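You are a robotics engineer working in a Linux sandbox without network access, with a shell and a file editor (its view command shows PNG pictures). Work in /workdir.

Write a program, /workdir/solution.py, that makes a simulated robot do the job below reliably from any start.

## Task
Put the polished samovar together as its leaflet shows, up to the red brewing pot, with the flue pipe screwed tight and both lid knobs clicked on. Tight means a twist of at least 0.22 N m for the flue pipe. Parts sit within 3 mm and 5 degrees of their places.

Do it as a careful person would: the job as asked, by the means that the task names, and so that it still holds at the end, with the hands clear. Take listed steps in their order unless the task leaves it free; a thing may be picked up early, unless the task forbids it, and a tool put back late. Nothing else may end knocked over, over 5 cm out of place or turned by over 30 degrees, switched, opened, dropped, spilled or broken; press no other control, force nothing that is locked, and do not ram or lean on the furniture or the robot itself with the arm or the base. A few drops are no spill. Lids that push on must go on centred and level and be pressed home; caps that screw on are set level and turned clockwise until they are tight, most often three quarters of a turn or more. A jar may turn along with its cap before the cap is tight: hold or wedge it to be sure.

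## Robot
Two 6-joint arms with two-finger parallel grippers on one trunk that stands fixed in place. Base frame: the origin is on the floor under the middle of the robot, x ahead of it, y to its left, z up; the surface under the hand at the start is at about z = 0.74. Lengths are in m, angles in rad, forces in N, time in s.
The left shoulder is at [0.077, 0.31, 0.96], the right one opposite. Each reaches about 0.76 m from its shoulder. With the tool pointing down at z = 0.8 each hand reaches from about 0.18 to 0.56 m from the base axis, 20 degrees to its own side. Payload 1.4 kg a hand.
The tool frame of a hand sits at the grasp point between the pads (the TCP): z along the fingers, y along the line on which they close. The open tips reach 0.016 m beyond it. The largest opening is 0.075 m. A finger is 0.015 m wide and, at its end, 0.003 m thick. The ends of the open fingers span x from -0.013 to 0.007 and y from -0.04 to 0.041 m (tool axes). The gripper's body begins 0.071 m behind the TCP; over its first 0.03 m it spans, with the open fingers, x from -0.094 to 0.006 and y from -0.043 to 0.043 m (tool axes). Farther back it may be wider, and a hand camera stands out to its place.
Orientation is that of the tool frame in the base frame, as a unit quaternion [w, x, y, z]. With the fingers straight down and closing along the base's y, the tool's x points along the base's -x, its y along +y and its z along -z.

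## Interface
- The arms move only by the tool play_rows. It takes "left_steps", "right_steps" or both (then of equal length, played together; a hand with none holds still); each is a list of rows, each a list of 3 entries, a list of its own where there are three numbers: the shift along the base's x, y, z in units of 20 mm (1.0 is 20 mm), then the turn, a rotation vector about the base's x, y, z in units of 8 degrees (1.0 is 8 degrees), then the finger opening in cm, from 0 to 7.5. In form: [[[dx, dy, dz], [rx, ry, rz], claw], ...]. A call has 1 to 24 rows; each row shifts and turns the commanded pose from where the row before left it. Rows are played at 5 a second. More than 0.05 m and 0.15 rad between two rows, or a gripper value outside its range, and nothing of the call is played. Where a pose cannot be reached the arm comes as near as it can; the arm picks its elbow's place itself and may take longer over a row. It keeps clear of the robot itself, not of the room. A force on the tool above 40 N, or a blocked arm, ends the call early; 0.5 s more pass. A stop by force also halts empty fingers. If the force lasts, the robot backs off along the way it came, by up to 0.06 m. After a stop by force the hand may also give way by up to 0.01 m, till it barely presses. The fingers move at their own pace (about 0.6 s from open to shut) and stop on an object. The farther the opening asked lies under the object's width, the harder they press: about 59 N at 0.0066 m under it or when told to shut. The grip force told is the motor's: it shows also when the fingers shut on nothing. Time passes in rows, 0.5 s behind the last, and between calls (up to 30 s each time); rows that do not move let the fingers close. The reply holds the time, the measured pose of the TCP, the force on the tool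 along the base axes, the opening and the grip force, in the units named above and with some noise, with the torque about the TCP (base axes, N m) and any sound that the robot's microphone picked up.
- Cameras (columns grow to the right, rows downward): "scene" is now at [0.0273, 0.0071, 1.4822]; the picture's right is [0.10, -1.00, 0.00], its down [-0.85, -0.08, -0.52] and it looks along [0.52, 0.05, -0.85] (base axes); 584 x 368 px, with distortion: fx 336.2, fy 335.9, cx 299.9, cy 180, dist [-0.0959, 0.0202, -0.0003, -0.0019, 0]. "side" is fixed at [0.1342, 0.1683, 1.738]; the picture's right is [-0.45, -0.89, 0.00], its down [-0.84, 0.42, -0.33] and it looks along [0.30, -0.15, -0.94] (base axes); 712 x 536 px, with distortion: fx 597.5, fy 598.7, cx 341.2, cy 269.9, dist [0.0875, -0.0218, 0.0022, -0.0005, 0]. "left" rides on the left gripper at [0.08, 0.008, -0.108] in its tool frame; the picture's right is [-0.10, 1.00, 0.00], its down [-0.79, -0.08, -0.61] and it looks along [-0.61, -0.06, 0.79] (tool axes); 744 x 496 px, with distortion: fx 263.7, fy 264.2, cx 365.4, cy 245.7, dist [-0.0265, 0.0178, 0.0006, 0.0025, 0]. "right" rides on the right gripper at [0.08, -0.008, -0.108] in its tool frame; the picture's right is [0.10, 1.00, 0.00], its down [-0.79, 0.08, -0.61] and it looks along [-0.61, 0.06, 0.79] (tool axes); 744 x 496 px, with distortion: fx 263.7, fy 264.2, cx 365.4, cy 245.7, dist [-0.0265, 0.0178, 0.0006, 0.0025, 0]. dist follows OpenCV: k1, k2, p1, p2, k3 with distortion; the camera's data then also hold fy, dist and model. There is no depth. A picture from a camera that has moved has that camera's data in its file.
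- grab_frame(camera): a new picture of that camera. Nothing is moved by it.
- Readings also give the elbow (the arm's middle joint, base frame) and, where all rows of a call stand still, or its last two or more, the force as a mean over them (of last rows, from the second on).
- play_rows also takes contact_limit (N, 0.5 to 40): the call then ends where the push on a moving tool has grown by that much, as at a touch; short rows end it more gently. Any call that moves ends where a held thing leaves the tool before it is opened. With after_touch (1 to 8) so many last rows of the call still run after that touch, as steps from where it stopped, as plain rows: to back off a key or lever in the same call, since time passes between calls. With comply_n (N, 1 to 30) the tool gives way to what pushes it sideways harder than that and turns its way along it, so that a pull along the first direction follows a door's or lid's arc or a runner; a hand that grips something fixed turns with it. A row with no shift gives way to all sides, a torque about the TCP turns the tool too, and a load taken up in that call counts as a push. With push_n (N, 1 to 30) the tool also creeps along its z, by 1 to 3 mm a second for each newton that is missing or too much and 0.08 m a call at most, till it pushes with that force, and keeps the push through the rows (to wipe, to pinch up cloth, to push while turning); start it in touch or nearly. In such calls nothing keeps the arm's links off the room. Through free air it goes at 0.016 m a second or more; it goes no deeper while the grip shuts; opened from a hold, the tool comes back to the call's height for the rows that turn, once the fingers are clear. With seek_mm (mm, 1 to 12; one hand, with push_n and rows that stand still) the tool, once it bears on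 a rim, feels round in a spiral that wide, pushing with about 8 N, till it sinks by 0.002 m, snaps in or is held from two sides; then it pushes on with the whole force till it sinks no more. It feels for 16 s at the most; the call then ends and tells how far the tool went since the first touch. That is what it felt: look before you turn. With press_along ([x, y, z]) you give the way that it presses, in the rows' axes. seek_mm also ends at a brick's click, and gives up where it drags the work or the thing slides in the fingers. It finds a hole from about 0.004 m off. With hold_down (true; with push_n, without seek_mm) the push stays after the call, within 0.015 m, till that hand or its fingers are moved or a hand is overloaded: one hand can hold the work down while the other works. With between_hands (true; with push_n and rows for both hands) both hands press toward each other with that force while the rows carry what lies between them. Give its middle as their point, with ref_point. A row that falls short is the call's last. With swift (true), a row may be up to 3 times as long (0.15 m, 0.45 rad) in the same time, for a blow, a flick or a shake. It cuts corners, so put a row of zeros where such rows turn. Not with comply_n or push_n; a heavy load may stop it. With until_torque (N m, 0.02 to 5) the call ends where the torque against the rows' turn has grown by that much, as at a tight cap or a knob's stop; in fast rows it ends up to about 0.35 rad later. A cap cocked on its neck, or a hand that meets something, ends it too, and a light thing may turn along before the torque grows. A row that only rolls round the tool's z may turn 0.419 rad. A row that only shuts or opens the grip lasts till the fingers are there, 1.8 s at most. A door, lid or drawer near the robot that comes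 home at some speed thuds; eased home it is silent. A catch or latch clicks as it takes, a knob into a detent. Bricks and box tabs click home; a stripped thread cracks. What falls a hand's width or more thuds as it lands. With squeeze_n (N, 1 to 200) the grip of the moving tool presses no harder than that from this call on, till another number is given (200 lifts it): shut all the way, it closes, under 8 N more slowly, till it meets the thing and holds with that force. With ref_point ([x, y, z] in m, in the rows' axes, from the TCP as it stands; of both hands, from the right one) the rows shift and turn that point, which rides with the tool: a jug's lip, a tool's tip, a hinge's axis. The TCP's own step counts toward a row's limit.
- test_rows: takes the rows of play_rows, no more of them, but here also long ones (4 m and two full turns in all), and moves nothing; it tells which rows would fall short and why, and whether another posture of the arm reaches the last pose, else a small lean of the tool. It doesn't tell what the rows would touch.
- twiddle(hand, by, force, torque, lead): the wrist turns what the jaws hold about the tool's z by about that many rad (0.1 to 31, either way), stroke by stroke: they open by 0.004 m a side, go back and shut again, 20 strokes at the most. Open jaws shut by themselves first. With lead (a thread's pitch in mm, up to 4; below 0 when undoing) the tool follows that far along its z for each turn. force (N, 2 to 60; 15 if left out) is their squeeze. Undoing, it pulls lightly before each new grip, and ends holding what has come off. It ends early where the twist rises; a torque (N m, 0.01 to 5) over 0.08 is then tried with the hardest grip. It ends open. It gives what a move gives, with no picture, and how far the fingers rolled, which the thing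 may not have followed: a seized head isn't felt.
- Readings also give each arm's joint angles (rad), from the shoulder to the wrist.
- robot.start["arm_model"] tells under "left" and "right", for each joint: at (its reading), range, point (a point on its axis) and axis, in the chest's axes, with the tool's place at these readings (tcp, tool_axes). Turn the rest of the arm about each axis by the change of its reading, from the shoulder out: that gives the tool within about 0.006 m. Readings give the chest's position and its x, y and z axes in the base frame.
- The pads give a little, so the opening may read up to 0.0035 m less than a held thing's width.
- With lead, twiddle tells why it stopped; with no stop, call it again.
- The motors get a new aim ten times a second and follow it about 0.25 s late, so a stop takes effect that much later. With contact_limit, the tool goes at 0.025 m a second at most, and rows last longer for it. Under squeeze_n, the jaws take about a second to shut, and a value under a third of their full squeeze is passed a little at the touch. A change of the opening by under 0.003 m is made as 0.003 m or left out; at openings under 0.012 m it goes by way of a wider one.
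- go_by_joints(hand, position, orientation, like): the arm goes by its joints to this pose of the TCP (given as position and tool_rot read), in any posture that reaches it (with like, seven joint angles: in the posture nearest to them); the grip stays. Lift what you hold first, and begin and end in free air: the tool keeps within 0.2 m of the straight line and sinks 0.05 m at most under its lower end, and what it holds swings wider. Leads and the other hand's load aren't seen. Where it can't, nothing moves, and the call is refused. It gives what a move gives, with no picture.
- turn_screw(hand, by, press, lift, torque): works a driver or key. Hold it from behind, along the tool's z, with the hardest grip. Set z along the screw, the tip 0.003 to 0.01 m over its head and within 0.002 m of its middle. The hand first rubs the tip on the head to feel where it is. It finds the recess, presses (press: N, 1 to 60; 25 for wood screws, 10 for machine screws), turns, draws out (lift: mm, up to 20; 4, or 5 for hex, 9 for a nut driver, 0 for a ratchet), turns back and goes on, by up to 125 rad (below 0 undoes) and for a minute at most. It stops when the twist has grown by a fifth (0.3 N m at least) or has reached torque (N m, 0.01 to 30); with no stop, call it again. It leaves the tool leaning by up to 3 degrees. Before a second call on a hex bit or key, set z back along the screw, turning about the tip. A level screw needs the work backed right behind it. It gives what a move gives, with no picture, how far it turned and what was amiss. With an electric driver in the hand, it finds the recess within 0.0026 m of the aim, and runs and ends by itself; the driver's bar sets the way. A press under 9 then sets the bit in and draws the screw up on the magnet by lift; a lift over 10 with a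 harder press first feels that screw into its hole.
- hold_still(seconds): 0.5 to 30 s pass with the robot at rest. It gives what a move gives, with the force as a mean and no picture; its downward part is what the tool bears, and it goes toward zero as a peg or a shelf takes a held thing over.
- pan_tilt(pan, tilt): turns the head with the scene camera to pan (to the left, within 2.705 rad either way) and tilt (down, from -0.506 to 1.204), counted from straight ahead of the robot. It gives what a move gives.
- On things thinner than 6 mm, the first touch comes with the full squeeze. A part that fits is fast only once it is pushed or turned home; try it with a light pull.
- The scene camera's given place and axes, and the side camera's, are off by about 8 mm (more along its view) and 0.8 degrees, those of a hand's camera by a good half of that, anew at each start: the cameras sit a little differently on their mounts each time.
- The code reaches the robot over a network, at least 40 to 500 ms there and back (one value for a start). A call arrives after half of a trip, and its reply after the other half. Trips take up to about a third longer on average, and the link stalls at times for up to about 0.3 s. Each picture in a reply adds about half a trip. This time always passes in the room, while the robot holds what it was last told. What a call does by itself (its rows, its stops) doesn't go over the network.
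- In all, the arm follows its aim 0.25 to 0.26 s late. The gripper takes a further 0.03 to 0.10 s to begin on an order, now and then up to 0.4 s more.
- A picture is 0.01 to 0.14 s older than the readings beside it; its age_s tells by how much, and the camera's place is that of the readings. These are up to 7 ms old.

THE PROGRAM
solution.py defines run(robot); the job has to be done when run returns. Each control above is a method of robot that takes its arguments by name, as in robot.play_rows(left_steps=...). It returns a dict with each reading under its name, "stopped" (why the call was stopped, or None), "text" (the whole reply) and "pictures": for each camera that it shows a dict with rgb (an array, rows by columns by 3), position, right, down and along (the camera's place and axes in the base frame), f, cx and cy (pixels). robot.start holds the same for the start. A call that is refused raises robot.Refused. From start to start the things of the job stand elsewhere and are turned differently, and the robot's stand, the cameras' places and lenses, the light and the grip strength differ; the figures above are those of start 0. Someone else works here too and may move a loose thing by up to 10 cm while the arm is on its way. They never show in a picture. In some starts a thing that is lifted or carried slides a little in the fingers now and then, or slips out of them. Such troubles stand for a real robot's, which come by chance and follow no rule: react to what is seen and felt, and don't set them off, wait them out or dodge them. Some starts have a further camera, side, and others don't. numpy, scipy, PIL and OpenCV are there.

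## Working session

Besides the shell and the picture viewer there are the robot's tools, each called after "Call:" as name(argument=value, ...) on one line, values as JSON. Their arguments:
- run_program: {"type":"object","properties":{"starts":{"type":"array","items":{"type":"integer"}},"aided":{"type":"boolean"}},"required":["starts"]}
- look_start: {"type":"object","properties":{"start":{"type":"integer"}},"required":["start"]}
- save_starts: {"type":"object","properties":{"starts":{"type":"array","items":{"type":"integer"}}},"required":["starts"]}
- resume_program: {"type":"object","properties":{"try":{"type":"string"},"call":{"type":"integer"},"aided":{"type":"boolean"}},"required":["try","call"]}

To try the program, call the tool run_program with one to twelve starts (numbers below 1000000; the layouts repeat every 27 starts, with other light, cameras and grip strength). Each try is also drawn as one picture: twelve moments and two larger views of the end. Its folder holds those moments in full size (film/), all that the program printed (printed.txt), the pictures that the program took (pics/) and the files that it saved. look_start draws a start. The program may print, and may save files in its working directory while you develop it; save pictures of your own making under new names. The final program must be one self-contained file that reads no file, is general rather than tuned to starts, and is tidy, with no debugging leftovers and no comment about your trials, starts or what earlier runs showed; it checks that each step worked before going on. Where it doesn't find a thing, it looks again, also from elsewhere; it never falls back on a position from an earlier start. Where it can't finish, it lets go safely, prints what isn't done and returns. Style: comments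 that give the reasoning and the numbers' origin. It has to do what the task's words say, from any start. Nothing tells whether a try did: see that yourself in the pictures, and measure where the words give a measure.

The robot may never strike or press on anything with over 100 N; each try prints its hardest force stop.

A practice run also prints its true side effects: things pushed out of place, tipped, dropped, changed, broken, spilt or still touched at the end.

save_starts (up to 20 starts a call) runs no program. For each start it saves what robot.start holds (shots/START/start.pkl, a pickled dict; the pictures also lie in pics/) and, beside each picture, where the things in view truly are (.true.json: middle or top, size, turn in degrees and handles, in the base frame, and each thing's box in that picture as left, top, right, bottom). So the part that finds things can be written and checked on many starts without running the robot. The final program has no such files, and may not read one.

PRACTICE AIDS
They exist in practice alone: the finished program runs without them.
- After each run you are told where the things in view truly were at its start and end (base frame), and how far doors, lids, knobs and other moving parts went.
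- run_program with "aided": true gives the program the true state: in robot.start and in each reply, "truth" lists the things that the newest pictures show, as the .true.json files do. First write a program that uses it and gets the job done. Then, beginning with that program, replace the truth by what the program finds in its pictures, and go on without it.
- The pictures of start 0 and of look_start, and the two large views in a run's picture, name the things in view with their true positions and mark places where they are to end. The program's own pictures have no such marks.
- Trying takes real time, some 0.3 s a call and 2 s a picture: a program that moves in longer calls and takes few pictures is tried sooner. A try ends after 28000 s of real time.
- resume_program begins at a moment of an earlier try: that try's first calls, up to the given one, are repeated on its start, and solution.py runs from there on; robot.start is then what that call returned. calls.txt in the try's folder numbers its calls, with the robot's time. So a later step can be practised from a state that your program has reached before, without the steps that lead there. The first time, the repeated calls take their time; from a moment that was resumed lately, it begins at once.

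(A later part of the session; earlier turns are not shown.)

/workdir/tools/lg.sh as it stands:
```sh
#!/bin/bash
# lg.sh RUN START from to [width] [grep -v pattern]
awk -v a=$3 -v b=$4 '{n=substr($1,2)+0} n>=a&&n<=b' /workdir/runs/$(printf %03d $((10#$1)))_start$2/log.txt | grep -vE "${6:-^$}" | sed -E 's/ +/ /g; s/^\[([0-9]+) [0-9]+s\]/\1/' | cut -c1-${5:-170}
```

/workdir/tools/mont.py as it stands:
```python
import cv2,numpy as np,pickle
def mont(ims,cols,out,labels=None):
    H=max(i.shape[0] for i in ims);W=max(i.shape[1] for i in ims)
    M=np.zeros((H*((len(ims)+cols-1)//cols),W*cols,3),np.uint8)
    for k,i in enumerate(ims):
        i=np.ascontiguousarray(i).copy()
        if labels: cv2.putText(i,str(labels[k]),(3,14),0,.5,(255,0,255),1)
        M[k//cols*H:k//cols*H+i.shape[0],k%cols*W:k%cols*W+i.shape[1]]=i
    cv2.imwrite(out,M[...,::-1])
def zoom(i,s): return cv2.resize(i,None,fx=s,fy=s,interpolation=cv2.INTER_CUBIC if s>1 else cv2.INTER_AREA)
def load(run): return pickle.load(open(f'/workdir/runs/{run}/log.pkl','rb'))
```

```bash
cd /workdir && cat src/h_parts.py && sed -n 150,290p src/f_world.py
```

```text
# ----------------------------------------------------------------------------
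# The parts, and the ways in which each can be held
# ----------------------------------------------------------------------------

TURNS = 24  # directions round a part's axis that are tried
PAD = np.array([-1, 0, 7]) * MM  # the middle of a fingertip's pad, in the tool's frame
TIP_CORNERS = np.array([[6.4, 0, 15.4], [-5, 0, 15.4]]) * MM


def turned(T, steps):
    return T @ pose(rot_z(2 * np.pi * steps / TURNS))


class Grip:
    """A way of holding a part; lengths in mm, angles in degrees. The fingers close along the part's y
    and are tilted about it by `tilt`, camera down. On a part that stands their tips end at `height`.
    On one that lies they cross its axis at `height` and end `past` beyond it. The pads may be `aside` of the
    axis, or stay `short` of it. `sides` are the steps by which the grip may be turned round the part; fingers
    that come `askew` turn the part as they shut."""

    def __init__(self, tilt, width, opening, height, past=None, aside=0, short=0, sides=range(TURNS), askew=0, cost=0,
                 axes=np.eye(3)):
        rot = rot_y(-tilt * DEG) @ DOWN
        corners = (TIP_CORNERS - PAD) @ rot.T / MM
        pad = ((-np.sign(tilt) * short, aside, height - corners[:, 2].min()) if past is None
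               else (np.sign(tilt) * (past - (np.sign(tilt) * corners[:, 0]).max()), aside, height))
        self.tools = [turned(pose(), side) @ pose(axes) @ pose(rot, np.array(pad) * MM - rot @ PAD) for side in sides]
        self.askew = pose(rot_z(askew * DEG))
        self.width, self.opening, self.cost = width * MM, opening * MM, cost + abs(askew) / 12


def grips(*size, tilts=(-30, -15, 0, 12, 24, 34, 41, 47, 52), **options):
    return [Grip(tilt, *size, **options) for tilt in tilts]


ACROSS = (0, TURNS // 2)
NEARLY_ACROSS = [side + step for side in ACROSS for step in range(-3, 4)]
ALONG = [square + tilt for square in (-90, 90) for tilt in (-35, -18, 0, 15, 28, 38, 43, 47)]
UPENDED = (-160, -145, -133, 120, 135, 150, 180)
PIPE_END = Grip(0, 34, 56, 112)
KNOB_SIDES = grips(18, 30, 3.5) + grips(18, 30, 13, past=5, tilts=ALONG, cost=2)
KEY_BOW = [  # by its faces, or by its edges
    *(grip for askew in (0, -15, 15, -30, 30) for grip in grips(4.5, 34, 28, sides=ACROSS, askew=askew)),
    *grips(31.4, 48, 27, sides=(6, 18), cost=1), *grips(31.4, 48, 27, sides=(5, 7, 17, 19), cost=3)]


@dataclasses.dataclass(eq=False)
class Kind:
    name: str
    shape: Shape
    kg: float = 0
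    fold: int = TURNS  # how often it looks the same in a full turn
    grips: list = ()
    rests: tuple = (0,)  # the tilts about its x (degrees) in which it can lie on the table, the usual one first
    mix_ups: list = (pose(),)  # the ways round that are hard to tell apart from afar

    def on_table(self, T, x=0.0, y=0.0):
        """The pose, turned as T, in which it rests on the table with its middle at (x, y)."""
        middle, lowest = apply(T, self.shape.centre), apply(T, self.shape.skin)[:, 2].min()
        return shifted(T, [x - middle[0], y - middle[1], TABLE_Z - lowest])

    def at_rest(self, T):
        """The pose nearest to T in which it rests on the table."""
        tilt = min(self.rests, key=lambda rest: abs(rest * DEG - angle_between(T[:3, 2], EZ)))
        axis = rot_z(bearing(T[:, 2])) @ rot_y(tilt * DEG) @ EZ
        return self.on_table(pose(swing(T[:3, 2], axis) @ T[:3, :3]), *apply(T, self.shape.centre)[:2])

    def ways_to_lie(self, rest):
        """Poses on the table, turned by steps that move its far end by about 15 mm."""
        T = self.on_table(pose(rot_x(rest * DEG)))
        if rest % 180 == 0 and self.fold == TURNS or self in (FOOT, LID):  # their pads and pins hardly show
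            return [T]
        span = 2.4 if self is LEAFLET else 2 * np.pi / (1 if rest else self.fold)
        reach = length(apply(T, self.shape.skin)[:, :2]).max()
        return [pose(rot_z(yaw)) @ T for yaw in np.linspace(-span / 2, span / 2, int(span * reach / 0.018) + 4, False)]

    def alike(self, T):
        """The poses that cannot be told from T."""
        ends = (T, T @ pose(rot_x(np.pi))) if self is HANDLE else (T,)
        return [turned(end, steps) for end in ends for steps in range(0, TURNS, TURNS // self.fold)]


def spins(span, step, first=0):
    return [pose(rot_z(angle * DEG)) for angle in first + np.arange(0, span, step)]


FOOT = Kind("foot", foot_shape(), 1.0, 6, grips(9.4, 35, 50), mix_ups=spins(60, 7.5))  # by its stud
RING = Kind("vent ring", ring_shape(), 0.04, TURNS, grips(54, 75, 5) + grips(54, 75, 12, past=7, tilts=ALONG, cost=3), (0, 90))
URN = Kind("urn", urn_shape(), 0.38, 1, [  # by its wall, away from the brackets
    grip for aside in (-58, 58) for grip in grips(4.5, 30, 90, tilts=(0, 15, 30), aside=aside, sides=NEARLY_ACROSS)],
    mix_ups=spins(360, 180))
PIPE = Kind("flue pipe", pipe_shape(), 0.13, TURNS, grips(34, 48, 112, past=7, tilts=(45, 58, 70, 82)) + [
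    grip for height in (24, 68, 112) for grip in grips(34, 44, height, past=6, tilts=ALONG, cost=abs(height - 68) / 80)],
    (90, 0, 180), [pose(rot_x(end) @ rot_y(askew * DEG), 68 * MM * EZ) @ pose(at=-68 * MM * EZ)
                   for end in (0, np.pi) for askew in range(-8, 9, 4)])
HANDLE = Kind("handle", handle_shape(), 0.01, TURNS, [  # by its middle, or by the ends of its pins
    *grips(17, 26, 0, past=6, tilts=ALONG),
    *(Grip(0, 54, 66, -6.5, axes=rot_x(way * np.pi / 2), cost=1.5) for way in (-1, 1))], (90,))
KEY = Kind("tap key", key_shape(), 0.02, 2, KEY_BOW + grips(31.4, 44, 36.9, past=2.5, tilts=ALONG, sides=(6, 18), cost=4),
           (0, 100), spins(180, 20))
LID = Kind("lid", lid_shape(), 0.13, 2, grips(44, 58, 18), mix_ups=spins(180, 7.5))  # by its collar
KNOB = Kind("lid knob", knob_shape(), 0.005, TURNS, KNOB_SIDES + [  # leaning sideways, by its ends, or standing on its head
    *(Grip(tilt, 18, 28, 7, aside=11 * np.sin(lean * DEG), short=5, axes=rot_x(lean * DEG), cost=2)
      for tilt in (-32, -26) for lean in (-22, -15, 15, 22)),
    *(Grip(0, 19, 30, -4.5, aside=9.5 * way, axes=rot_x(way * np.pi / 2), cost=3) for way in (-1, 1)),
    *grips(17.5, 30, 4.5, past=6, tilts=(-140, -133, 145), cost=3)], (0, 88, 180))
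CROWN = Kind("crown", crown_shape(), 0.05, TURNS, [  # by its rim, or by its neck
    *grips(60, 75, 16), *grips(60, 75, 24, past=7, tilts=ALONG, cost=3), *grips(45.8, 66, 5, past=7, tilts=UPENDED, cost=3)],
    (0, 71, 180))
POT = Kind("brewing pot", pot_shape(), 0.1, 1, grips(72, 75, 18, sides=NEARLY_ACROSS), mix_ups=spins(360, 180))
CAP = Kind("brewing pot lid", cap_shape(), 0.02, TURNS, [  # by its knob, or by its rim
    *grips(15, 34, 16), *grips(15, 30, 19.5, tilts=(51, 53, 55), short=4, cost=1),
    *grips(46, 64, 7.7, past=7, tilts=ALONG, cost=3)], (0, 131))
HOLDER = Kind("polishing holder", holder_shape(), 0, 1, grips(39.5, 56, 11, sides=range(0, TURNS, 6)))  # is only slid
LEAFLET = Kind("leaflet", leaflet_shape(), fold=1)


class Thing(Body):
    def __init__(self, world, kind):
        super().__init__(world, None, pose(), np.zeros(6), kind.shape)
        world.things.append(self)
        self.kind = kind
        self.found = False
        self.first_place = None
        self.false_places = []  # where it seemed to be, till it was looked at from close by
        self.maybe_hidden = False  # it is missing, but may still be where it was
        self.strayed = False  # it has been lost, and may lie in any way
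        self.examined = False  # from close by, since it was last found
        self.put_back = 0  # how often, as it did not look right in the hand
        self.seat = None  # where it has been put in

    def __str__(self):
        return "the " + self.kind.name

    def set_found(self, found, maybe_hidden=False):
        self.examined, self.seat, self.maybe_hidden = False, None, maybe_hidden
        self.strayed |= not found
        for thing in self.group():
            thing.found = found

    def middle(self):
        return apply(self.pose(), self.shape.centre)

    def skin(self):
        return apply(self.pose(), self.shape.skin)

    def mix_ups(self):
        # From afar, small round things look much the same however they have fallen.
        if self.kind in (KNOB, CROWN, CAP) and self.strayed and not self.parent:
            return [inverse(self.pose()) @ self.kind.on_table(spin @ pose(rot_x(rest * DEG)), *self.middle()[:2])
                    for rest in self.kind.rests for spin in spins(360, 20 if rest % 180 else 360)]
        return self.kind.mix_ups

    def call_in_doubt(self):
        self.examined, self.strayed = False, True

    def group(self):
        """Itself and all that it carries, the largest first."""
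        return sorted((thing for thing in self.world.things if thing.rides_on(self)), key=lambda t: -t.shape.radius)


        return T, body.sensitivity() - adjoint(inverse(T)) @ base.sensitivity()

    def doubt(self, base, body):
        H = self.relation(base, body)[1]
        return np.sqrt(np.diag(H @ self.cov @ H.T))

    def attach(self, body, parent):
        """From now on `body` moves with `parent`; what is known of it is kept."""
        local, H = self.relation(parent, body)
        F = np.eye(len(self.cov))
        F[body.slot] = H
        self.cov = F @ self.cov @ F.T
        body.parent, body.local = parent, local

    def turn(self, body, by):
        """Takes `body` to lie another way round: changed by the pose `by`, in its own axes."""
        A = adjoint(inverse(by))
        self.cov[body.slot] = A @ self.cov[body.slot]
        self.cov[:, body.slot] = self.cov[:, body.slot] @ A.T
        body.local = body.local @ by

    def loosen(self, body, doubt, about=None):
        """Allows for `body` having moved by `doubt`, in the axes of the pose `about`."""
        A = np.eye(6) if about is None else adjoint(inverse(body.pose()) @ about)
        self.cov[body.slot, body.slot] += A * np.square(doubt) @ A.T

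    def reset(self, body, parent, local, doubt, about=None):
        """Forgets what was known of `body`."""
        body.parent, body.local = parent, local
        self.cov[body.slot], self.cov[:, body.slot] = 0, 0
        self.loosen(body, doubt, about)

    def insist(self, base, body, T, doubt, about):
        """Takes it as measured that `body` is at T, relative to `base`, within `doubt` in the axes of `about`."""
        A = adjoint(inverse(about) @ body.pose())
        H = A @ self.relation(base, body)[1]
        gain = np.linalg.solve(H @ self.cov @ H.T + np.diag(np.square(doubt)), H @ self.cov).T
        self.correct(gain @ A @ change_between(body.pose(), T))
        self.shrink(gain @ H @ self.cov)

    def shrink(self, by):
        self.cov = self.cov - (by + by.T) / 2

    def placed(self, camera, first=None):
        """Every shape that `camera` may see, with its pose."""
        bodies = [first, self.trunk] + [thing for thing in self.things if thing.found]
        return ([(body.shape, body.pose()) for body in dict.fromkeys(bodies) if body]
                + [item for arm in self.arms for item in arm.shapes(stalk=camera is not arm.camera)])

    def outline(self, picture, body):
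        return Outline(picture, picture.camera.pose(), self.placed(picture.camera, body))

    def in_plain_view(self, picture, body):
        """Whether most of `body` should show."""
        camera = picture.camera.pose()
        rays = apply(body.pose(), body.shape.coarse_skin) - camera[:3, 3]
        free = cast(camera[:3, 3], unit(rays), self.placed(picture.camera, body)[1:])[0] > length(rays)
        return (free & picture.holds(picture.project(rays @ camera[:3, :3]))).mean() > 0.5

    def state(self):
        return self.cov.copy(), [(body.parent, body.local) for body in self.bodies]

    def restore(self, state):
        self.cov = state[0].copy()
        for body, (parent, local) in zip(self.bodies, state[1]):
            body.parent, body.local = parent, local
        for arm in self.arms:
            arm.correct(0)

    def trials(self, pictures, body, guesses):
        """Fits `body` to some pictures once for each of `guesses`, and gives the outcomes, the best first.
        A guess changes what is assumed beforehand, and returns by how much better its fit has to be."""
        before, trials = self.state(), []
        for guess in guesses:
            handicap = guess()
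            qualities, counts = np.array([self._fit(picture, body) for picture in pictures]).T
            if counts.any():
                quality = np.average(qualities, weights=np.sqrt(counts))
                trials.append(Trial((quality - handicap - CHANCE) * counts.sum(), quality, body.pose(), self.state()))
            self.restore(before)
        return sorted(trials, key=lambda trial: -trial.evidence)

    def sight(self, pictures, body, guesses=(lambda: 0,)):
        """Corrects the estimate by the best of the trials, if that fits. Gives its quality,
        or None if too little of the body is in view to tell."""
        for best in self.trials(pictures, body, guesses):
            if best.quality > FITS:
                self.restore(best.state)
            return best.quality

    def _fit(self, picture, body):
        """The quality of the fit to one picture, and how much it counts."""
        camera, outline = picture.camera, self.outline(picture, body)
        if len(outline.pixels) < 12:
            return 0, 0
        seen_as, H = self.relation(camera, body)
        prior, total = H @ self.cov @ H.T + 1e-12 * np.eye(6), np.zeros(len(self.cov))

        # Far from its expected place, a body is first looked for as a whole.
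        middle = outline.local.mean(0)
        moves = [picture.project(apply(nudged(seen_as, 1e-5 * e), middle)) for e in np.eye(7, 6)]
        A = (np.array(moves[:6]) - moves[6]).T / 1e-5
        left = prior
        if np.trace(A @ prior @ A.T) > 2 ** 2:
            weight = np.linalg.inv(A @ prior @ A.T + 0.3 * np.eye(2))
            total = self.cov @ H.T @ A.T @ weight @ outline.best_shift(picture, A @ prior @ A.T)
            left = prior - prior @ A.T @ weight @ A @ prior
            self.correct(total)
            outline = None
        J = (outline or self.outline(picture, body)).jacobian
        blur = np.clip(1.5 * np.sqrt(np.sum(J @ left * J) / max(len(J), 1)), 1.4, 5)

        while blur > 0.5:
            outline = outline or self.outline(picture, body)
            if len(outline.pixels) < 12:
                return 0, 0
            # Three more unknowns take up what all edges share: a shift and a swelling, in pixels.
            J = np.column_stack([outline.jacobian, outline.normals, outline.outward])
            H = self.relation(camera, body)[1]
            stiff = np.diag(np.r_[np.zeros(6), 1 / 0.15 ** 2, 1 / 0.15 ** 2, 1 / 0.2 ** 2])
            stiff[:6, :6] = np.linalg.inv(H @ self.cov @ H.T + 1e-12 * np.eye(6))
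            offsets, weights = outline.candidates(picture, 2.5 * blur + 1.5)
            now = fit = np.r_[H @ total, 0, 0, 0]
            # Edges are good to about 0.45 px, the shapes to 0.2 mm, and errors are alike over some 12 px.
            variance = (0.45 ** 2 + np.square(0.2 * MM * length(J[:, :3]))) * 12 / outline.spacing
            for tolerance in np.repeat([blur, max(0.7 * blur, 0.6)], 4):
                found, sure = matched(offsets, weights, J @ (fit - now), tolerance)
                w = sure * np.where(outline.signed, 1, 0.4) / variance
                information = stiff + J.T * w @ J
                fit = np.linalg.solve(information, J.T @ (w * (found + J @ now)))
            gain = self.cov @ H.T @ stiff[:6, :6]
            self.correct(gain @ fit[:6] - total)
            total = gain @ fit[:6]
            telling = np.where(outline.signed, 1, 0.25)
            blur, outline = blur / 2, None
        odd = fit[:6] @ stiff[:6, :6] @ fit[:6]
        learnt = np.linalg.inv(stiff[:6, :6]) - np.linalg.inv(information)[:6, :6]
        self.shrink(gain @ learnt @ gain.T)
        return np.average(sure, weights=telling) * ramp(odd, 90, 40), telling.sum()
```

```bash
cd /workdir && sh tools/lg.sh 034 109 725 792 170 | head -120; cat exp/e3.py
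```

```text
726 opening 75.0 width 75.0 0.0
727 glide l err [ 0.2 -0.2 2.4] z 995.3 [0.0, 0.0, -2.0] 
729 look lr lid80 key66 urn66 lid77 | pipe q67 d0.1,0.0 [342.3 30.5 798.4] t0.1 true [334. 27.] [798. 934.] t0 y-46.0 | crown q72 d0.5,0.2 [341.9 30.5 919.5] t0.1 true [3
729 SITS crown [ 0. 0.5 0.1 0.1 -0. -0.1]
729 SITS crown [ 0. 0.5 0.1 0.1 -0. -0.1]
729 === STATE 11pot cpu 73
730 look s urn63 lid74 hold75 foot81 pot40 key68 hand69 hand81 cap77 knob82 | pot q69 d6.6,10.1 [ 290.3 -331.9 740. ] t0.2 true [ 280. -332.] [740. 798.] t0 y-76.0
730 MOVE pot left cost 2.4 tilt 52 w 72 from [ 295.6 -328.1] to [342.2 30.6 941.4]
730 way r 1 [-1.3 -0.1 1.8 1.2 -0. -0. ]
731 way l 1 [-1.2 1.1 0.9 0.1 0. 0. ]
733 look l pot24 cap70 | pot q50 d4.8,1.0 [ 291. -329.2 740.1] t0.1 true [ 280. -332.] [740. 798.] t0 y-76.0
734 glide l err [-1.1 0.7 0. ] z 818.7 [-0.5, 3.0, 0.1] L 
735 glide l err [-0.1 -0.6 0.7] z 819.3 [-1.4, 3.5, 0.0] L 
736 look l cap70 | pot q50 d0.2,0.0 [ 291. -329. 740.1] t0.1 true [ 280. -332.] [740. 798.] t0 y-76.0
737 glide l err [ 0.1 1.8 -3. ] z 769.6 [-2.4, 7.6, 1.3] L 
738 glide l err [ 0.2 -2.6 5.2] z 777.8 [-0.8, 5.3, 1.4] L 
739 glide l err [ 0.1 1.5 -3.3] z 769.4 [0.9, -0.3, 1.6] L 
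740 glide l err [-0.7 2.3 -3.3] z 769.3 [-1.4, 2.5, -0.6] L 
741 glide l err [-0.2 1.3 -1.4] z 771.3 [-2.4, 7.3, 1.6] L 
743 opening 62.0 width 71.1 48.5
744 glide l err [-0.9 0.9 -4.8] z 775.3 [-2.6, 3.1, -2.3] 
745 look l cap68 | pot q45 d0.6,1.4 [ 290.1 -327.8 775. ] t0.5 true [ 280. -331.] [774. 833.] t0 y-76.0
745 way l 2 [-0.9 -0.2 2.1 0.3 -0.4 -0.3]
746 VIEW pot right d 0.27 el 50 apart [105] cpu 0.4
746 way r 1 [ 0.7 0.6 0.6 1.4 0.2 -0.7]
750 look lr lid73 pipe72 urn64 lid73 | crown q70 d0.0,0.0 [341.9 30.7 919.5] t0.2 true [334. 27.] [919. 948.] t0 y50.0 | pot q47 d0.2,0.2 [341.2 31. 974.4] t0.9 true [332
751 glide l err [-0.9 3.2 -2.7] z 950.8 [0.2, -0.7, -0.1] L 
752 glide l err [-1.6 -0.4 1.5] z 955.0 [1.8, -2.0, -0.9] L 
753 glide l err [ 1.1 1.1 -2.1] z 951.4 [-1.8, 1.2, -1.3] L 
754 glide l err [ 0.7 -0.7 2.5] z 956.0 [0.5, 1.4, -3.2] L 
755 glide l err [ 0.2 -2.4 4.2] z 957.7 [1.8, -3.3, 1.0] L 
756 glide l err [ 0.8 -0.1 -2.1] z 951.4 [0.6, -1.1, 0.1] L 
758 look lr urn81 lid73 urn63 lid71 | crown q64 d0.0,0.0 [341.9 30.8 919.5] t0.2 true [334. 27.] [919. 948.] t0 y50.0 | pot q44 d0.0,0.0 [343.5 30.6 951.5] t0.4 true [335
759 glide l err [ 0.2 -0.3 0.5] z 954.0 [2.0, -3.1, -0.6] L 
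761 look lr lid72 pipe47 urn63 lid72 | crown q66 d0.0,0.0 [341.9 30.8 919.6] t0.2 true [334. 27.] [919. 948.] t0 y50.0 | pot q44 d0.0,0.0 [342.8 30.8 953.8] t0.1 true [33
762 glide l err [-0.4 1.1 -0.6] z 946.2 [0.0, 0.5, 0.0] 
763 glide l err [ 1.1 -1.1 1.3] z 941.4 [-0.2, 0.1, 0.3] 
764 bear 3 z 940.8 [-0.2, 0.5, 0.7]
766 opening 75.0 width 75.0 0.1
767 glide l err [ 0.5 -0.4 3.5] z 1028.9 [-0.8, 1.9, -3.3] 
769 look lr lid71 hold73 urn64 lid66 | crown q58 d0.4,0.0 [341.7 31. 919.5] t0.2 true [334. 26.] [919. 948.] t0 y50.0 | pot q49 d1.2,4.3 [342.9 30.6 941.7] t0.2 true [335
769 SITS pot [ 0.9 0.4 0.2 -0.2 0.2 -0.4]
769 SITS pot [ 0.9 0.4 0.2 -0.2 0.2 -0.4]
769 === STATE 12cap cpu 78
770 look s urn64 pot34 lid70 hold73 foot81 key68 crow60 hand71 hand81 cap77 knob82
770 MOVE cap right cost 0.8 tilt 34 w 15 from [ 456.8 -338.3] to [342.5 30.8 992.5]
770 way l 2 [ 1.3 -0.1 1.8 1.2 0. 0. ]
771 way r 1 [-0.1 0.3 2.2 -0. -0. -0.1]
773 look r hold72 cap67
774 glide r err [ 1.4 -1. -0.8] z 790.5 [0.2, -0.3, 1.4] L 
775 glide r err [-1.1 0.4 -2.1] z 789.3 [2.8, -0.2, -0.5] L 
776 glide r err [0.8 0.1 0.2] z 791.5 [-0.2, -0.8, -1.1] L 
777 look r hold74 | cap q63 d0.2,0.0 [ 458.2 -338.5 740.5] t0.1 true [ 446. -343.] [740. 769.] t0 y114.0
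778 glide r err [-0.3 0.2 -0.2] z 772.7 [-0.6, 0.7, 1.6] L 
782 opening 5.0 width 13.5 48.0
783 glide r err [0.2 0.2 0.3] z 780.8 [0.1, -0.7, -3.1] 
784 look r hold73 | cap q73 d0.6,0.3 [ 458.1 -338.3 780.4] t0.2 true [ 446. -342.] [779. 809.] t0 y114.0
784 way r 2 [ 0.9 0.2 1.3 1. 0. -0. ]
785 VIEW cap left d 0.25 el 24 apart [90] cpu 0.3
785 way l 1 [-0.4 -0. 1.7 1.3 0. -0.3]
788 look rl urn75 lid75 urn75 lid75 | pot q66 d0.3,14.1 [343.2 30.4 941.5] t0.0 true [335. 27.] [941. 999.] t0 y-27.0 | cap q65 d0.5,0.2 [ 341. 33.5 1020.5] t0.3 true [33
789 glide r err [ 1.4 -0.4 1.4] z 1005.9 [-0.1, -0.2, 1.9] L 
790 glide r err [-0.4 -0.3 -0.2] z 1004.3 [1.5, 0.3, 1.2] L 
792 look rl urn6 lid64 crow38 hand11 hand20 knob22 knob19 urn40 lid75 foot78 | pot q67 d0.1,0.0 [343.2 30.4 941.5] t0.0 true [335. 27.] [941. 999.] t0 y-27.0 | cap q68 d0
RESUME=None
LAST=99
def log_move(s,t,m): log('MOVE',nm(t),m.arm.side,'cost %.1f'%m.cost,'tilt %.0f'%(angle_between(m.tool[:3,2],-EZ)/DEG),'w %.0f'%(m.grip.width*1e3),'from',t.middle()[:2]*1e3,'to',m.goal[:3,3]*1e3);D.setdefault('moves',[]).append(f'{nm(t)}:{m.arm.side[0]}{m.cost:.0f}')
hook(Hands,'pick',before=log_move);hook(Hands,'grasp',before=lambda s,t,m:t.kind is HOLDER and log_move(s,t,m))
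hook(Search,'room_heading',lambda r,s,a:log('HEADING %.1f leaflet %.1f'%(r/DEG,a/DEG)));hook(Survey,'find_all',lambda r,h,*a:log('TRUNK',change_between(pose(),h.world.trunk.pose())/U))
hook(Arm,'bear_down',lambda r,a,p:log('  bear',p,'z %.1f'%(a.held.pose()[2,3]*1e3),a.reply[a.side+'_force']))
hook(Job,'nearest_fit',lambda T,h,t,seat:log('SITS',nm(t),change_between(T,t.pose())/U))
_vp=viewpoint
def viewpoint(arms,thing,T,slant,unlike=(),*a,**k):
    t0=time.process_time();arm,tool=_vp(arms,thing,T,slant,unlike,*a,**k);m=apply(T,thing.shape.centre)
    if arm: v=(tool@arm.mount)[:3,3]-m;log('VIEW',nm(thing),arm.side,'d %.2f el %.0f'%(length(v),90-angle_between(v,EZ)/DEG),'apart',[round(angle_between(v,p-m)/DEG) for p in unlike],'cpu %.1f'%(time.process_time()-t0))
    else: log('VIEW',nm(thing),'NONE cpu %.1f'%(time.process_time()-t0))
    return arm,tool
def print(*a): log('PRINT',*a);D.setdefault('said',[]).append(f"{D['call']}:"+' '.join(a).replace('Trying again: ','')[:44])
def verdict(robot):
    robot.grab_frame(camera='scene');T={}
    for u in D['truth']: T.setdefault(KIND.get(u['name']),[]).append(u)
    if 'urn' not in T: return ''
    u=T['urn'][0];R=rot_z(u['yaw']*DEG);o=np.array(T['foot'][0]['centre']);o[2]=0;out='';worst=0
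    for k,at,fold in[('ring',(0,0,782),0),('urn',(0,-28.7,843),1),('pipe',(0,0,866),0),('key',(0,-86,841),2),('handle',(81,0,877),0),('handle',(-81,0,877),0),('lid',(0,0,906),2),('knob',(44,0,916),0),('knob',(-44,0,916),0),('crown',(0,0,933),0),('pot',(0,0,970),1),('cap',(0,0,1006),0),('foot',(0,0,776),6)]:
        e,v=min(((R.T@(v['centre']-o)*1e3-at,v) for v in T[k]),key=lambda x:length(x[0]));a=wrap(v['yaw']-u['yaw'],360/fold) if fold else 0
        log('END',k,e,'yaw %.0f tilt'%a,v['tilt']);worst=max(worst,length(e))
        if length(e)>2.5 or abs(a)>3.5 or v['tilt']>3 and k!='handle': out+=f' {k}:{length(e):.1f}mm,{a:.0f}d,t{v["tilt"]}'
    return 'OK %.1f'%worst if not out else 'CHECK'+out[:150]
_persist=Job.persist
def persist(h,seat=None):
    i=SEATS.index(seat)+1 if seat else 0
    if i>LAST or i<D.get('first',0): return
    save_state(h,f'{i}{SHORT[id(seat.kind.shape)] if seat else "foot"}');_persist(h,seat)
Job.persist=persist
hook(Job,'place_foot',before=lambda h:h.site is None and save_state(h,'0surveyed'))
_run=run
def run(robot):
    robot=Spy(robot)
    try:
        if RESUME:
            import re;h=load_state(RESUME);Job.__init__=lambda s,r:s.__dict__.update(h.__dict__);D['first']=int(re.search(r'state_(\d+)',RESUME)[1])
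            for a in h.arms: a.reply=robot.start
        _run(robot);v=verdict(robot);log('VERDICT',v,D.get('said'));_print(v,'cpu %.0f'%time.process_time(),D.get('said',[])[:6])
    except Exception:
        import traceback;log(traceback.format_exc());_print(traceback.format_exc()[-500:])
_persist2=Job.persist
def persist(h,seat=None):
    try: _persist2(h,seat)
    except Exception:
        import traceback;log(traceback.format_exc());raise
Job.persist=persist
```

```bash
cd /workdir && cat tools/snap.py; cat exp/dev.py; cat tools/yaws.py; ls runs | tail -40 | tr '\n' ' '; ls runs/034_start109 | head -30
```

```text
"""Offline access to a dev run's looks."""
import sys,os,glob,json,pickle,time
os.environ['OMP_NUM_THREADS']=os.environ['OPENBLAS_NUM_THREADS']='1'
sys.path.insert(0,'/workdir/tools')
from mont import *
for f in sorted(glob.glob('/workdir/src/*.py')): exec(compile(open(f).read(),f,'exec'))
np.set_printoptions(precision=1,suppress=True,linewidth=170)
SH={k:globals()[k.upper()].shape for k in 'foot ring urn pipe lid knob crown pot cap key handle holder leaflet'.split()}
def rundir(r):
    r=str(r).split('.');return glob.glob(f'/workdir/runs/{int(r[0]):03d}_start'+(r[1] if r[1:] else '*'))[0]
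def picdata(f):
    d=json.load(open(f[:-3]+'json'));d['rgb']=cv2.imread(f)[...,::-1].copy();return d
def snaps(r):
    d=rundir(r);S=[];f=open(d+'/snaps.pkl','rb')
    while True:
        try: x=pickle.load(f);S+=x if isinstance(x,list) else [x]
        except EOFError: break
    P=sorted((f for f in glob.glob(d+'/pics/*.png') if '/000_' not in f),key=lambda f:int(f.split('/')[-1].split('_')[0]))
    for i,s in enumerate(S): s['file']=P[s.get('pic',i+1)-1];s['run']=r
    return {s['call']:s for s in S}
def placed_of(F):
    pl=[(SH[t[0]],t[1]) for t in F['things']]
    if F.get('tool') is not None: pl+=[(FINGERS[s],F['tool']@pose(at=s*F['width']/2*EY)) for s in(-1,1)]+[(PALM,F['tool'])]
    return pl
def outlines(F,pic,far=.5,fingers=False):
    pl=placed_of(F);O=[]
    for k in range(len(F['things'])+2*fingers):
        if length(apply(pl[k][1],pl[k][0].centre)-F['cam'][:3,3])>far: continue
        o=Outline(pic,F['cam'],[pl[k]]+pl[:k]+pl[k+1:]);o.k=k;o.name=F['things'][k][0] if k<len(F['things']) else 'f'
        if len(o.pixels)>10: O.append(o)
    return O
def with_last(r,c,k):
    S=snaps(r);F=dict(S[c])
    if not any(t[0]==k for t in F['things']): F['things']=F['things']+[t for d in sorted(S) if d<c for t in S[d]['things'] if t[0]==k][-1:]
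    return F
def overlay(F,kind=None,S=400,pad=14,dots=True):
    data=picdata(F['file']);pic=Picture(data);O=outlines(F,pic,1.5,F.get('tool') is not None);sg=-1 if F.get('tool') is not None else 1
    if kind:
        t=min((t for t in F['things'] if t[0]==kind),key=lambda t:length(t[1][:3,3]-(F['cam'] if sg>0 else F['tool'])[:3,3]))
        px=pic.project(apply(inverse(F['cam'])@t[1],SH[kind].skin));lo=px.min(0)-pad;hi=px.max(0)+pad
    else: lo,hi=np.zeros(2),pic.size
    s=S/(hi-lo).max()*sg;c=(lo+hi)/2;H=S if kind else S*2//3
    M=np.array([[s,0,S/2-s*c[0]],[0,s,H/2-s*c[1]]]);im=cv2.warpAffine(data['rgb'],M,(S,H),flags=cv2.INTER_CUBIC)
    for o in O*dots:
        for p,g in zip(o.pixels,o.signed): cv2.circle(im,tuple(np.round((M[:,:2]@p+M[:,2])*16).astype(int)),12,(0,255,255) if g else (255,0,255),-1,cv2.LINE_AA,4)
    return im
if __name__=='__main__':
    # snap.py "RUN.START:call:kind ..." [size] [pad] [dots]
    sel=[x.split(':') for x in sys.argv[1].split()];a=[int(x) for x in sys.argv[2:]];size=a[0] if a else 400
    mont([overlay(with_last(r,int(c),k),k,size,*a[1:]) for r,c,k in sel],min(len(sel),1600//size),'/workdir/tmp/a.png',sys.argv[1].split())
# ---- development hooks ----
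import pickle,time,sys,os,json
np.set_printoptions(precision=1,suppress=True,linewidth=200)
U=spread(1,1);LOG=open('log.txt','w');D=dict(pic=0,call=0,t=0,truth={},robot=None);SNAPS=open('snaps.pkl','wb')
_print=print
def log(*a,raw=0):
    if not raw: flush()
    _print(f"[{D['call']} {D['t']:.0f}s]",*a,file=LOG,flush=True)
KIND={'samovar foot':'foot','vent ring':'ring','samovar urn':'urn','flue pipe':'pipe','samovar lid':'lid','lid knob':'knob','samovar crown':'crown','red brewing pot':'pot','brewing pot lid':'cap','tap key':'key','samovar handle':'handle','polishing holder':'holder'}
def true_pose(t):
    k=KIND[t['name']];R=rot_z(t['yaw']*DEG);c=np.array(t['centre'])
    if k=='handle': return pose(R@rot_x(np.pi/2),c)
    if k=='pipe':
        if t['tilt']<80: return None
        R=R@rot_y(np.pi/2);return pose(R,c-R@[0,0,.068])
    if t['tilt']>1: return None
    c=c-R@{'urn':[0,-.027,0],'pot':[.002,0,0],'holder':[.068,0,0]}.get(k,[0,0,0]);c[2]=t['foot_top_z'][0]
    return pose(R,c)
SHORT={id(globals()[k.upper()].shape):k for k in [*KIND.values(),'leaflet']}
def nm(t): return SHORT.get(id(t.shape),'f') if t else '-'
class Spy:
    def __init__(s,robot): s.r=robot;s.start=robot.start;s.Refused=robot.Refused;D['robot']=s
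    def __getattr__(s,n):
        def f(**kw):
            if n!='grab_frame': flush()
            r=getattr(s.r,n)(**kw);D['call']+=1;D['t']=r.get('t',D['t']);D['last']=r
            if r.get('pictures'): D['pic']+=1;D['data']=list(r['pictures'].values())[0];D['truth']=[u for u in D['truth'] if u['name'] not in [v['name'] for v in r.get('truth',[])]]+r.get('truth',[])
            if n=='hold_still': log('HOLD')
            if r.get('stopped'): log('STOPPED',r['stopped'])
            for l in r.get('text','').split('\n'):
                if l and not l.startswith(('left_','right_','t:','chest','head pan')) and (k:=''.join(c for c in l if not c.isdigit())) not in D.setdefault('common',set()):
                    log('TEXT',l[:400],raw=1)
                    if not any(x in l for x in ('heard','short','command')): D['common'].add(k)
            return r
        return f
def hook(cls,name,after=None,before=None):
    f=getattr(cls,name)
    def g(*a,**k):
        if before: before(*a,**k)
        r=f(*a,**k)
        if after: after(r,*a,**k)
        return r
    setattr(cls,name,g)
def true_of(t):
    c=[u for u in D['truth'] if KIND.get(u['name'])==nm(t)]
    return min(c,key=lambda u:length(u['centre']-t.middle())) if c else None
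PEND=[];FITLOG=[]
def flush():
    for n,c,p in PEND:
        w=p.camera.world;a=p.camera.parent;arm=isinstance(a,Linkage)
        pickle.dump(dict(pic=n,call=c,side=a.side if arm else 'scene',cam=p.camera.pose(),tool=a.pose() if arm else None,width=a.width if arm else 0,things=[(nm(t),t.pose(),None,nm(t.parent) if isinstance(t.parent,Thing) else 'arm' if t.parent else None) for t in w.things if t.found],truth=D['truth']),SNAPS);SNAPS.flush()
    if PEND: log('look',''.join(getattr(p.camera.parent,'side','s')[0] for n,c,p in PEND),' '.join(FITLOG),raw=1)
    PEND.clear();FITLOG.clear()
hook(Eyes,'picture',lambda p,*a:PEND.append((D['pic'],D['call'],p)),lambda *a:FITLOG and flush())
hook(World,'sight',lambda q,w,ps,b,*g:q is not None and not g and nm(b)!='f' and FITLOG.append(f'{nm(b)[:4]}{q*100:.0f}'))
def tr(u): return f"true {np.array(u['centre'][:2])*1e3} {np.array(u['foot_top_z'])*1e3} t{u['tilt']} y{u['yaw']}" if u else ''
_track=Eyes.track
def track(e,ps,seen,moved):
    T0=moved.local;q=_track(e,ps,seen,moved);T=seen.pose();d=change_between(T0,moved.local)
    FITLOG.append(f"| {nm(seen)} q{(q or 0)*100:.0f} d{length(d[:3])*1e3:.1f},{length(d[3:])/DEG:.1f} {T[:3,3]*1e3} t{angle_between(T[:3,2],EZ)/DEG:.1f} {tr(true_of(seen))}");return q
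Eyes.track=track
hook(Poll,'count',lambda r,p,*a,**k:FITLOG.append(f"| TURN {nm(t:=p.thing)} {'' if r else 'NOFIT '}lead {p.lead:.1f} yaw {bearing(t.pose()[:,2*(t.kind.fold==TURNS)])/DEG:.0f} t{angle_between(t.pose()[:3,2],EZ)/DEG:.0f} {tr(true_of(t))}"))
hook(Search,'find',lambda r,s,t:FITLOG.append(f"| FIND {nm(t)} {t.middle()*1e3 if t.found else 'NO'}"))
def after_glide(r,a,T,*x,**k):
    spot=a.held.local[:,3] if a.held else [0,0,0,1]
    log('  glide',a.side[0],'err',((a.pose()-T)@spot)[:3]*1e3,'z %.1f'%((a.pose()@spot)[2]*1e3),a.reply[a.side+'_force'],a.reply[a.side+'_moment'][2] if 'push' in k else 'L' if 'learn' in k else '','dw %.1f'%((a.width-a.grip.width)*1e3) if a.held and abs(a.width-a.grip.width+.001)>.002 else '')
hook(Arm,'glide',after_glide)
hook(Arm,'set_opening',lambda r,a,*x,**k:log('  opening %.1f width %.1f'%(a.opening*1e3,a.width*1e3),a.reply[a.side+'_gripper_force']))
hook(Space,'way_to',lambda r,s,g:log('  way',s.arm.side[0],r and len(r),g))
import io
def _named():
    N={}
    for k,v in globals().items():
        if isinstance(v,Kind): N.update({k:v,k+'s':v.shape},**{f'{k}{i}':g for i,g in enumerate(v.grips)})
    return dict(N,pe=PIPE_END,f1=FINGERS[1],f2=FINGERS[-1],robot=D['robot'],**{f'seat{i}':s for i,s in enumerate(SEATS)})
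def save_state(h,name):
    ids={id(v):k for k,v in _named().items()};P=pickle.Pickler(f:=open(f'state_{name}.pkl','wb'));P.persistent_id=lambda o:ids.get(id(o)) or ('class'+o.__name__ if isinstance(o,type) and globals().get(o.__name__) is o else None)
    R=[a.reply for a in h.arms]
    for a in h.arms: a.reply=None
    P.dump((h,D['call']));f.close()
    for a,r in zip(h.arms,R): a.reply=r
    log('=== STATE',name,'cpu %.0f'%time.process_time())
def load_state(f):
    N=_named();P=pickle.Unpickler(open(f,'rb'));P.persistent_load=lambda k:globals()[k[5:]] if k.startswith('class') else N[k];h,D['call']=P.load();return h
import pickle,numpy as np,sys,glob,re
for d in sorted(glob.glob(f'/workdir/runs/{int(sys.argv[1]):03d}_start*'),key=lambda d:int(d.split('start')[1])):
    L=open(d+'/log.txt').read();m=re.search(r'\[(\d+) \d+s\] === STATE 3pipe',L)
    if not m: continue
    f=open(d+'/snaps.pkl','rb');last=None;out=''
    while 1:
        try: x=pickle.load(f)
        except EOFError: break
        if x['call']<int(m[1]): continue
        u={t['name']:t for t in x['truth']};r=np.array([u[k]['yaw'] for k in('samovar foot','vent ring','samovar urn')]+[1e3*v for v in u['samovar foot']['centre'][:2]])
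        if last is None: last=r;out+=f'rel {(r[0]-r[2]+30)%60-30:.0f};'
        d_=(r-last+180)%360-180
        if np.abs(d_).max()>1.5: out+=f" {x['call']}:{d_.round().astype(int).tolist()}";last=r
    print(d.split('start')[1],out,'tight at',(re.search(r'\[(\d+) \d+s\] === STATE 4hand',L) or [0,0])[1])
031_start77 031_start78 031_start79 031_start80 032_start75 032_start81 032_start82 032_start83 032_start84 032_start85 032_start86 032_start87 032_start88 032_start89 032_start90 032_start91 033_start100 033_start101 033_start102 033_start103 033_start104 033_start93 033_start94 033_start95 033_start96 033_start97 033_start98 033_start99 034_start105 034_start106 034_start107 034_start108 034_start109 034_start110 034_start111 034_start112 034_start113 034_start114 034_start115 034_start116 calls.txt
film
film.png
log.txt
pics
printed.txt
snaps.pkl
solution.py
state_0foot.pkl
state_0surveyed.pkl
state_10crown.pkl
state_11pot.pkl
state_12cap.pkl
state_1ring.pkl
state_2urn.pkl
state_3pipe.pkl
state_4handle.pkl
state_5handle.pkl
state_6key.pkl
state_7lid.pkl
state_8knob.pkl
state_9knob.pkl
```

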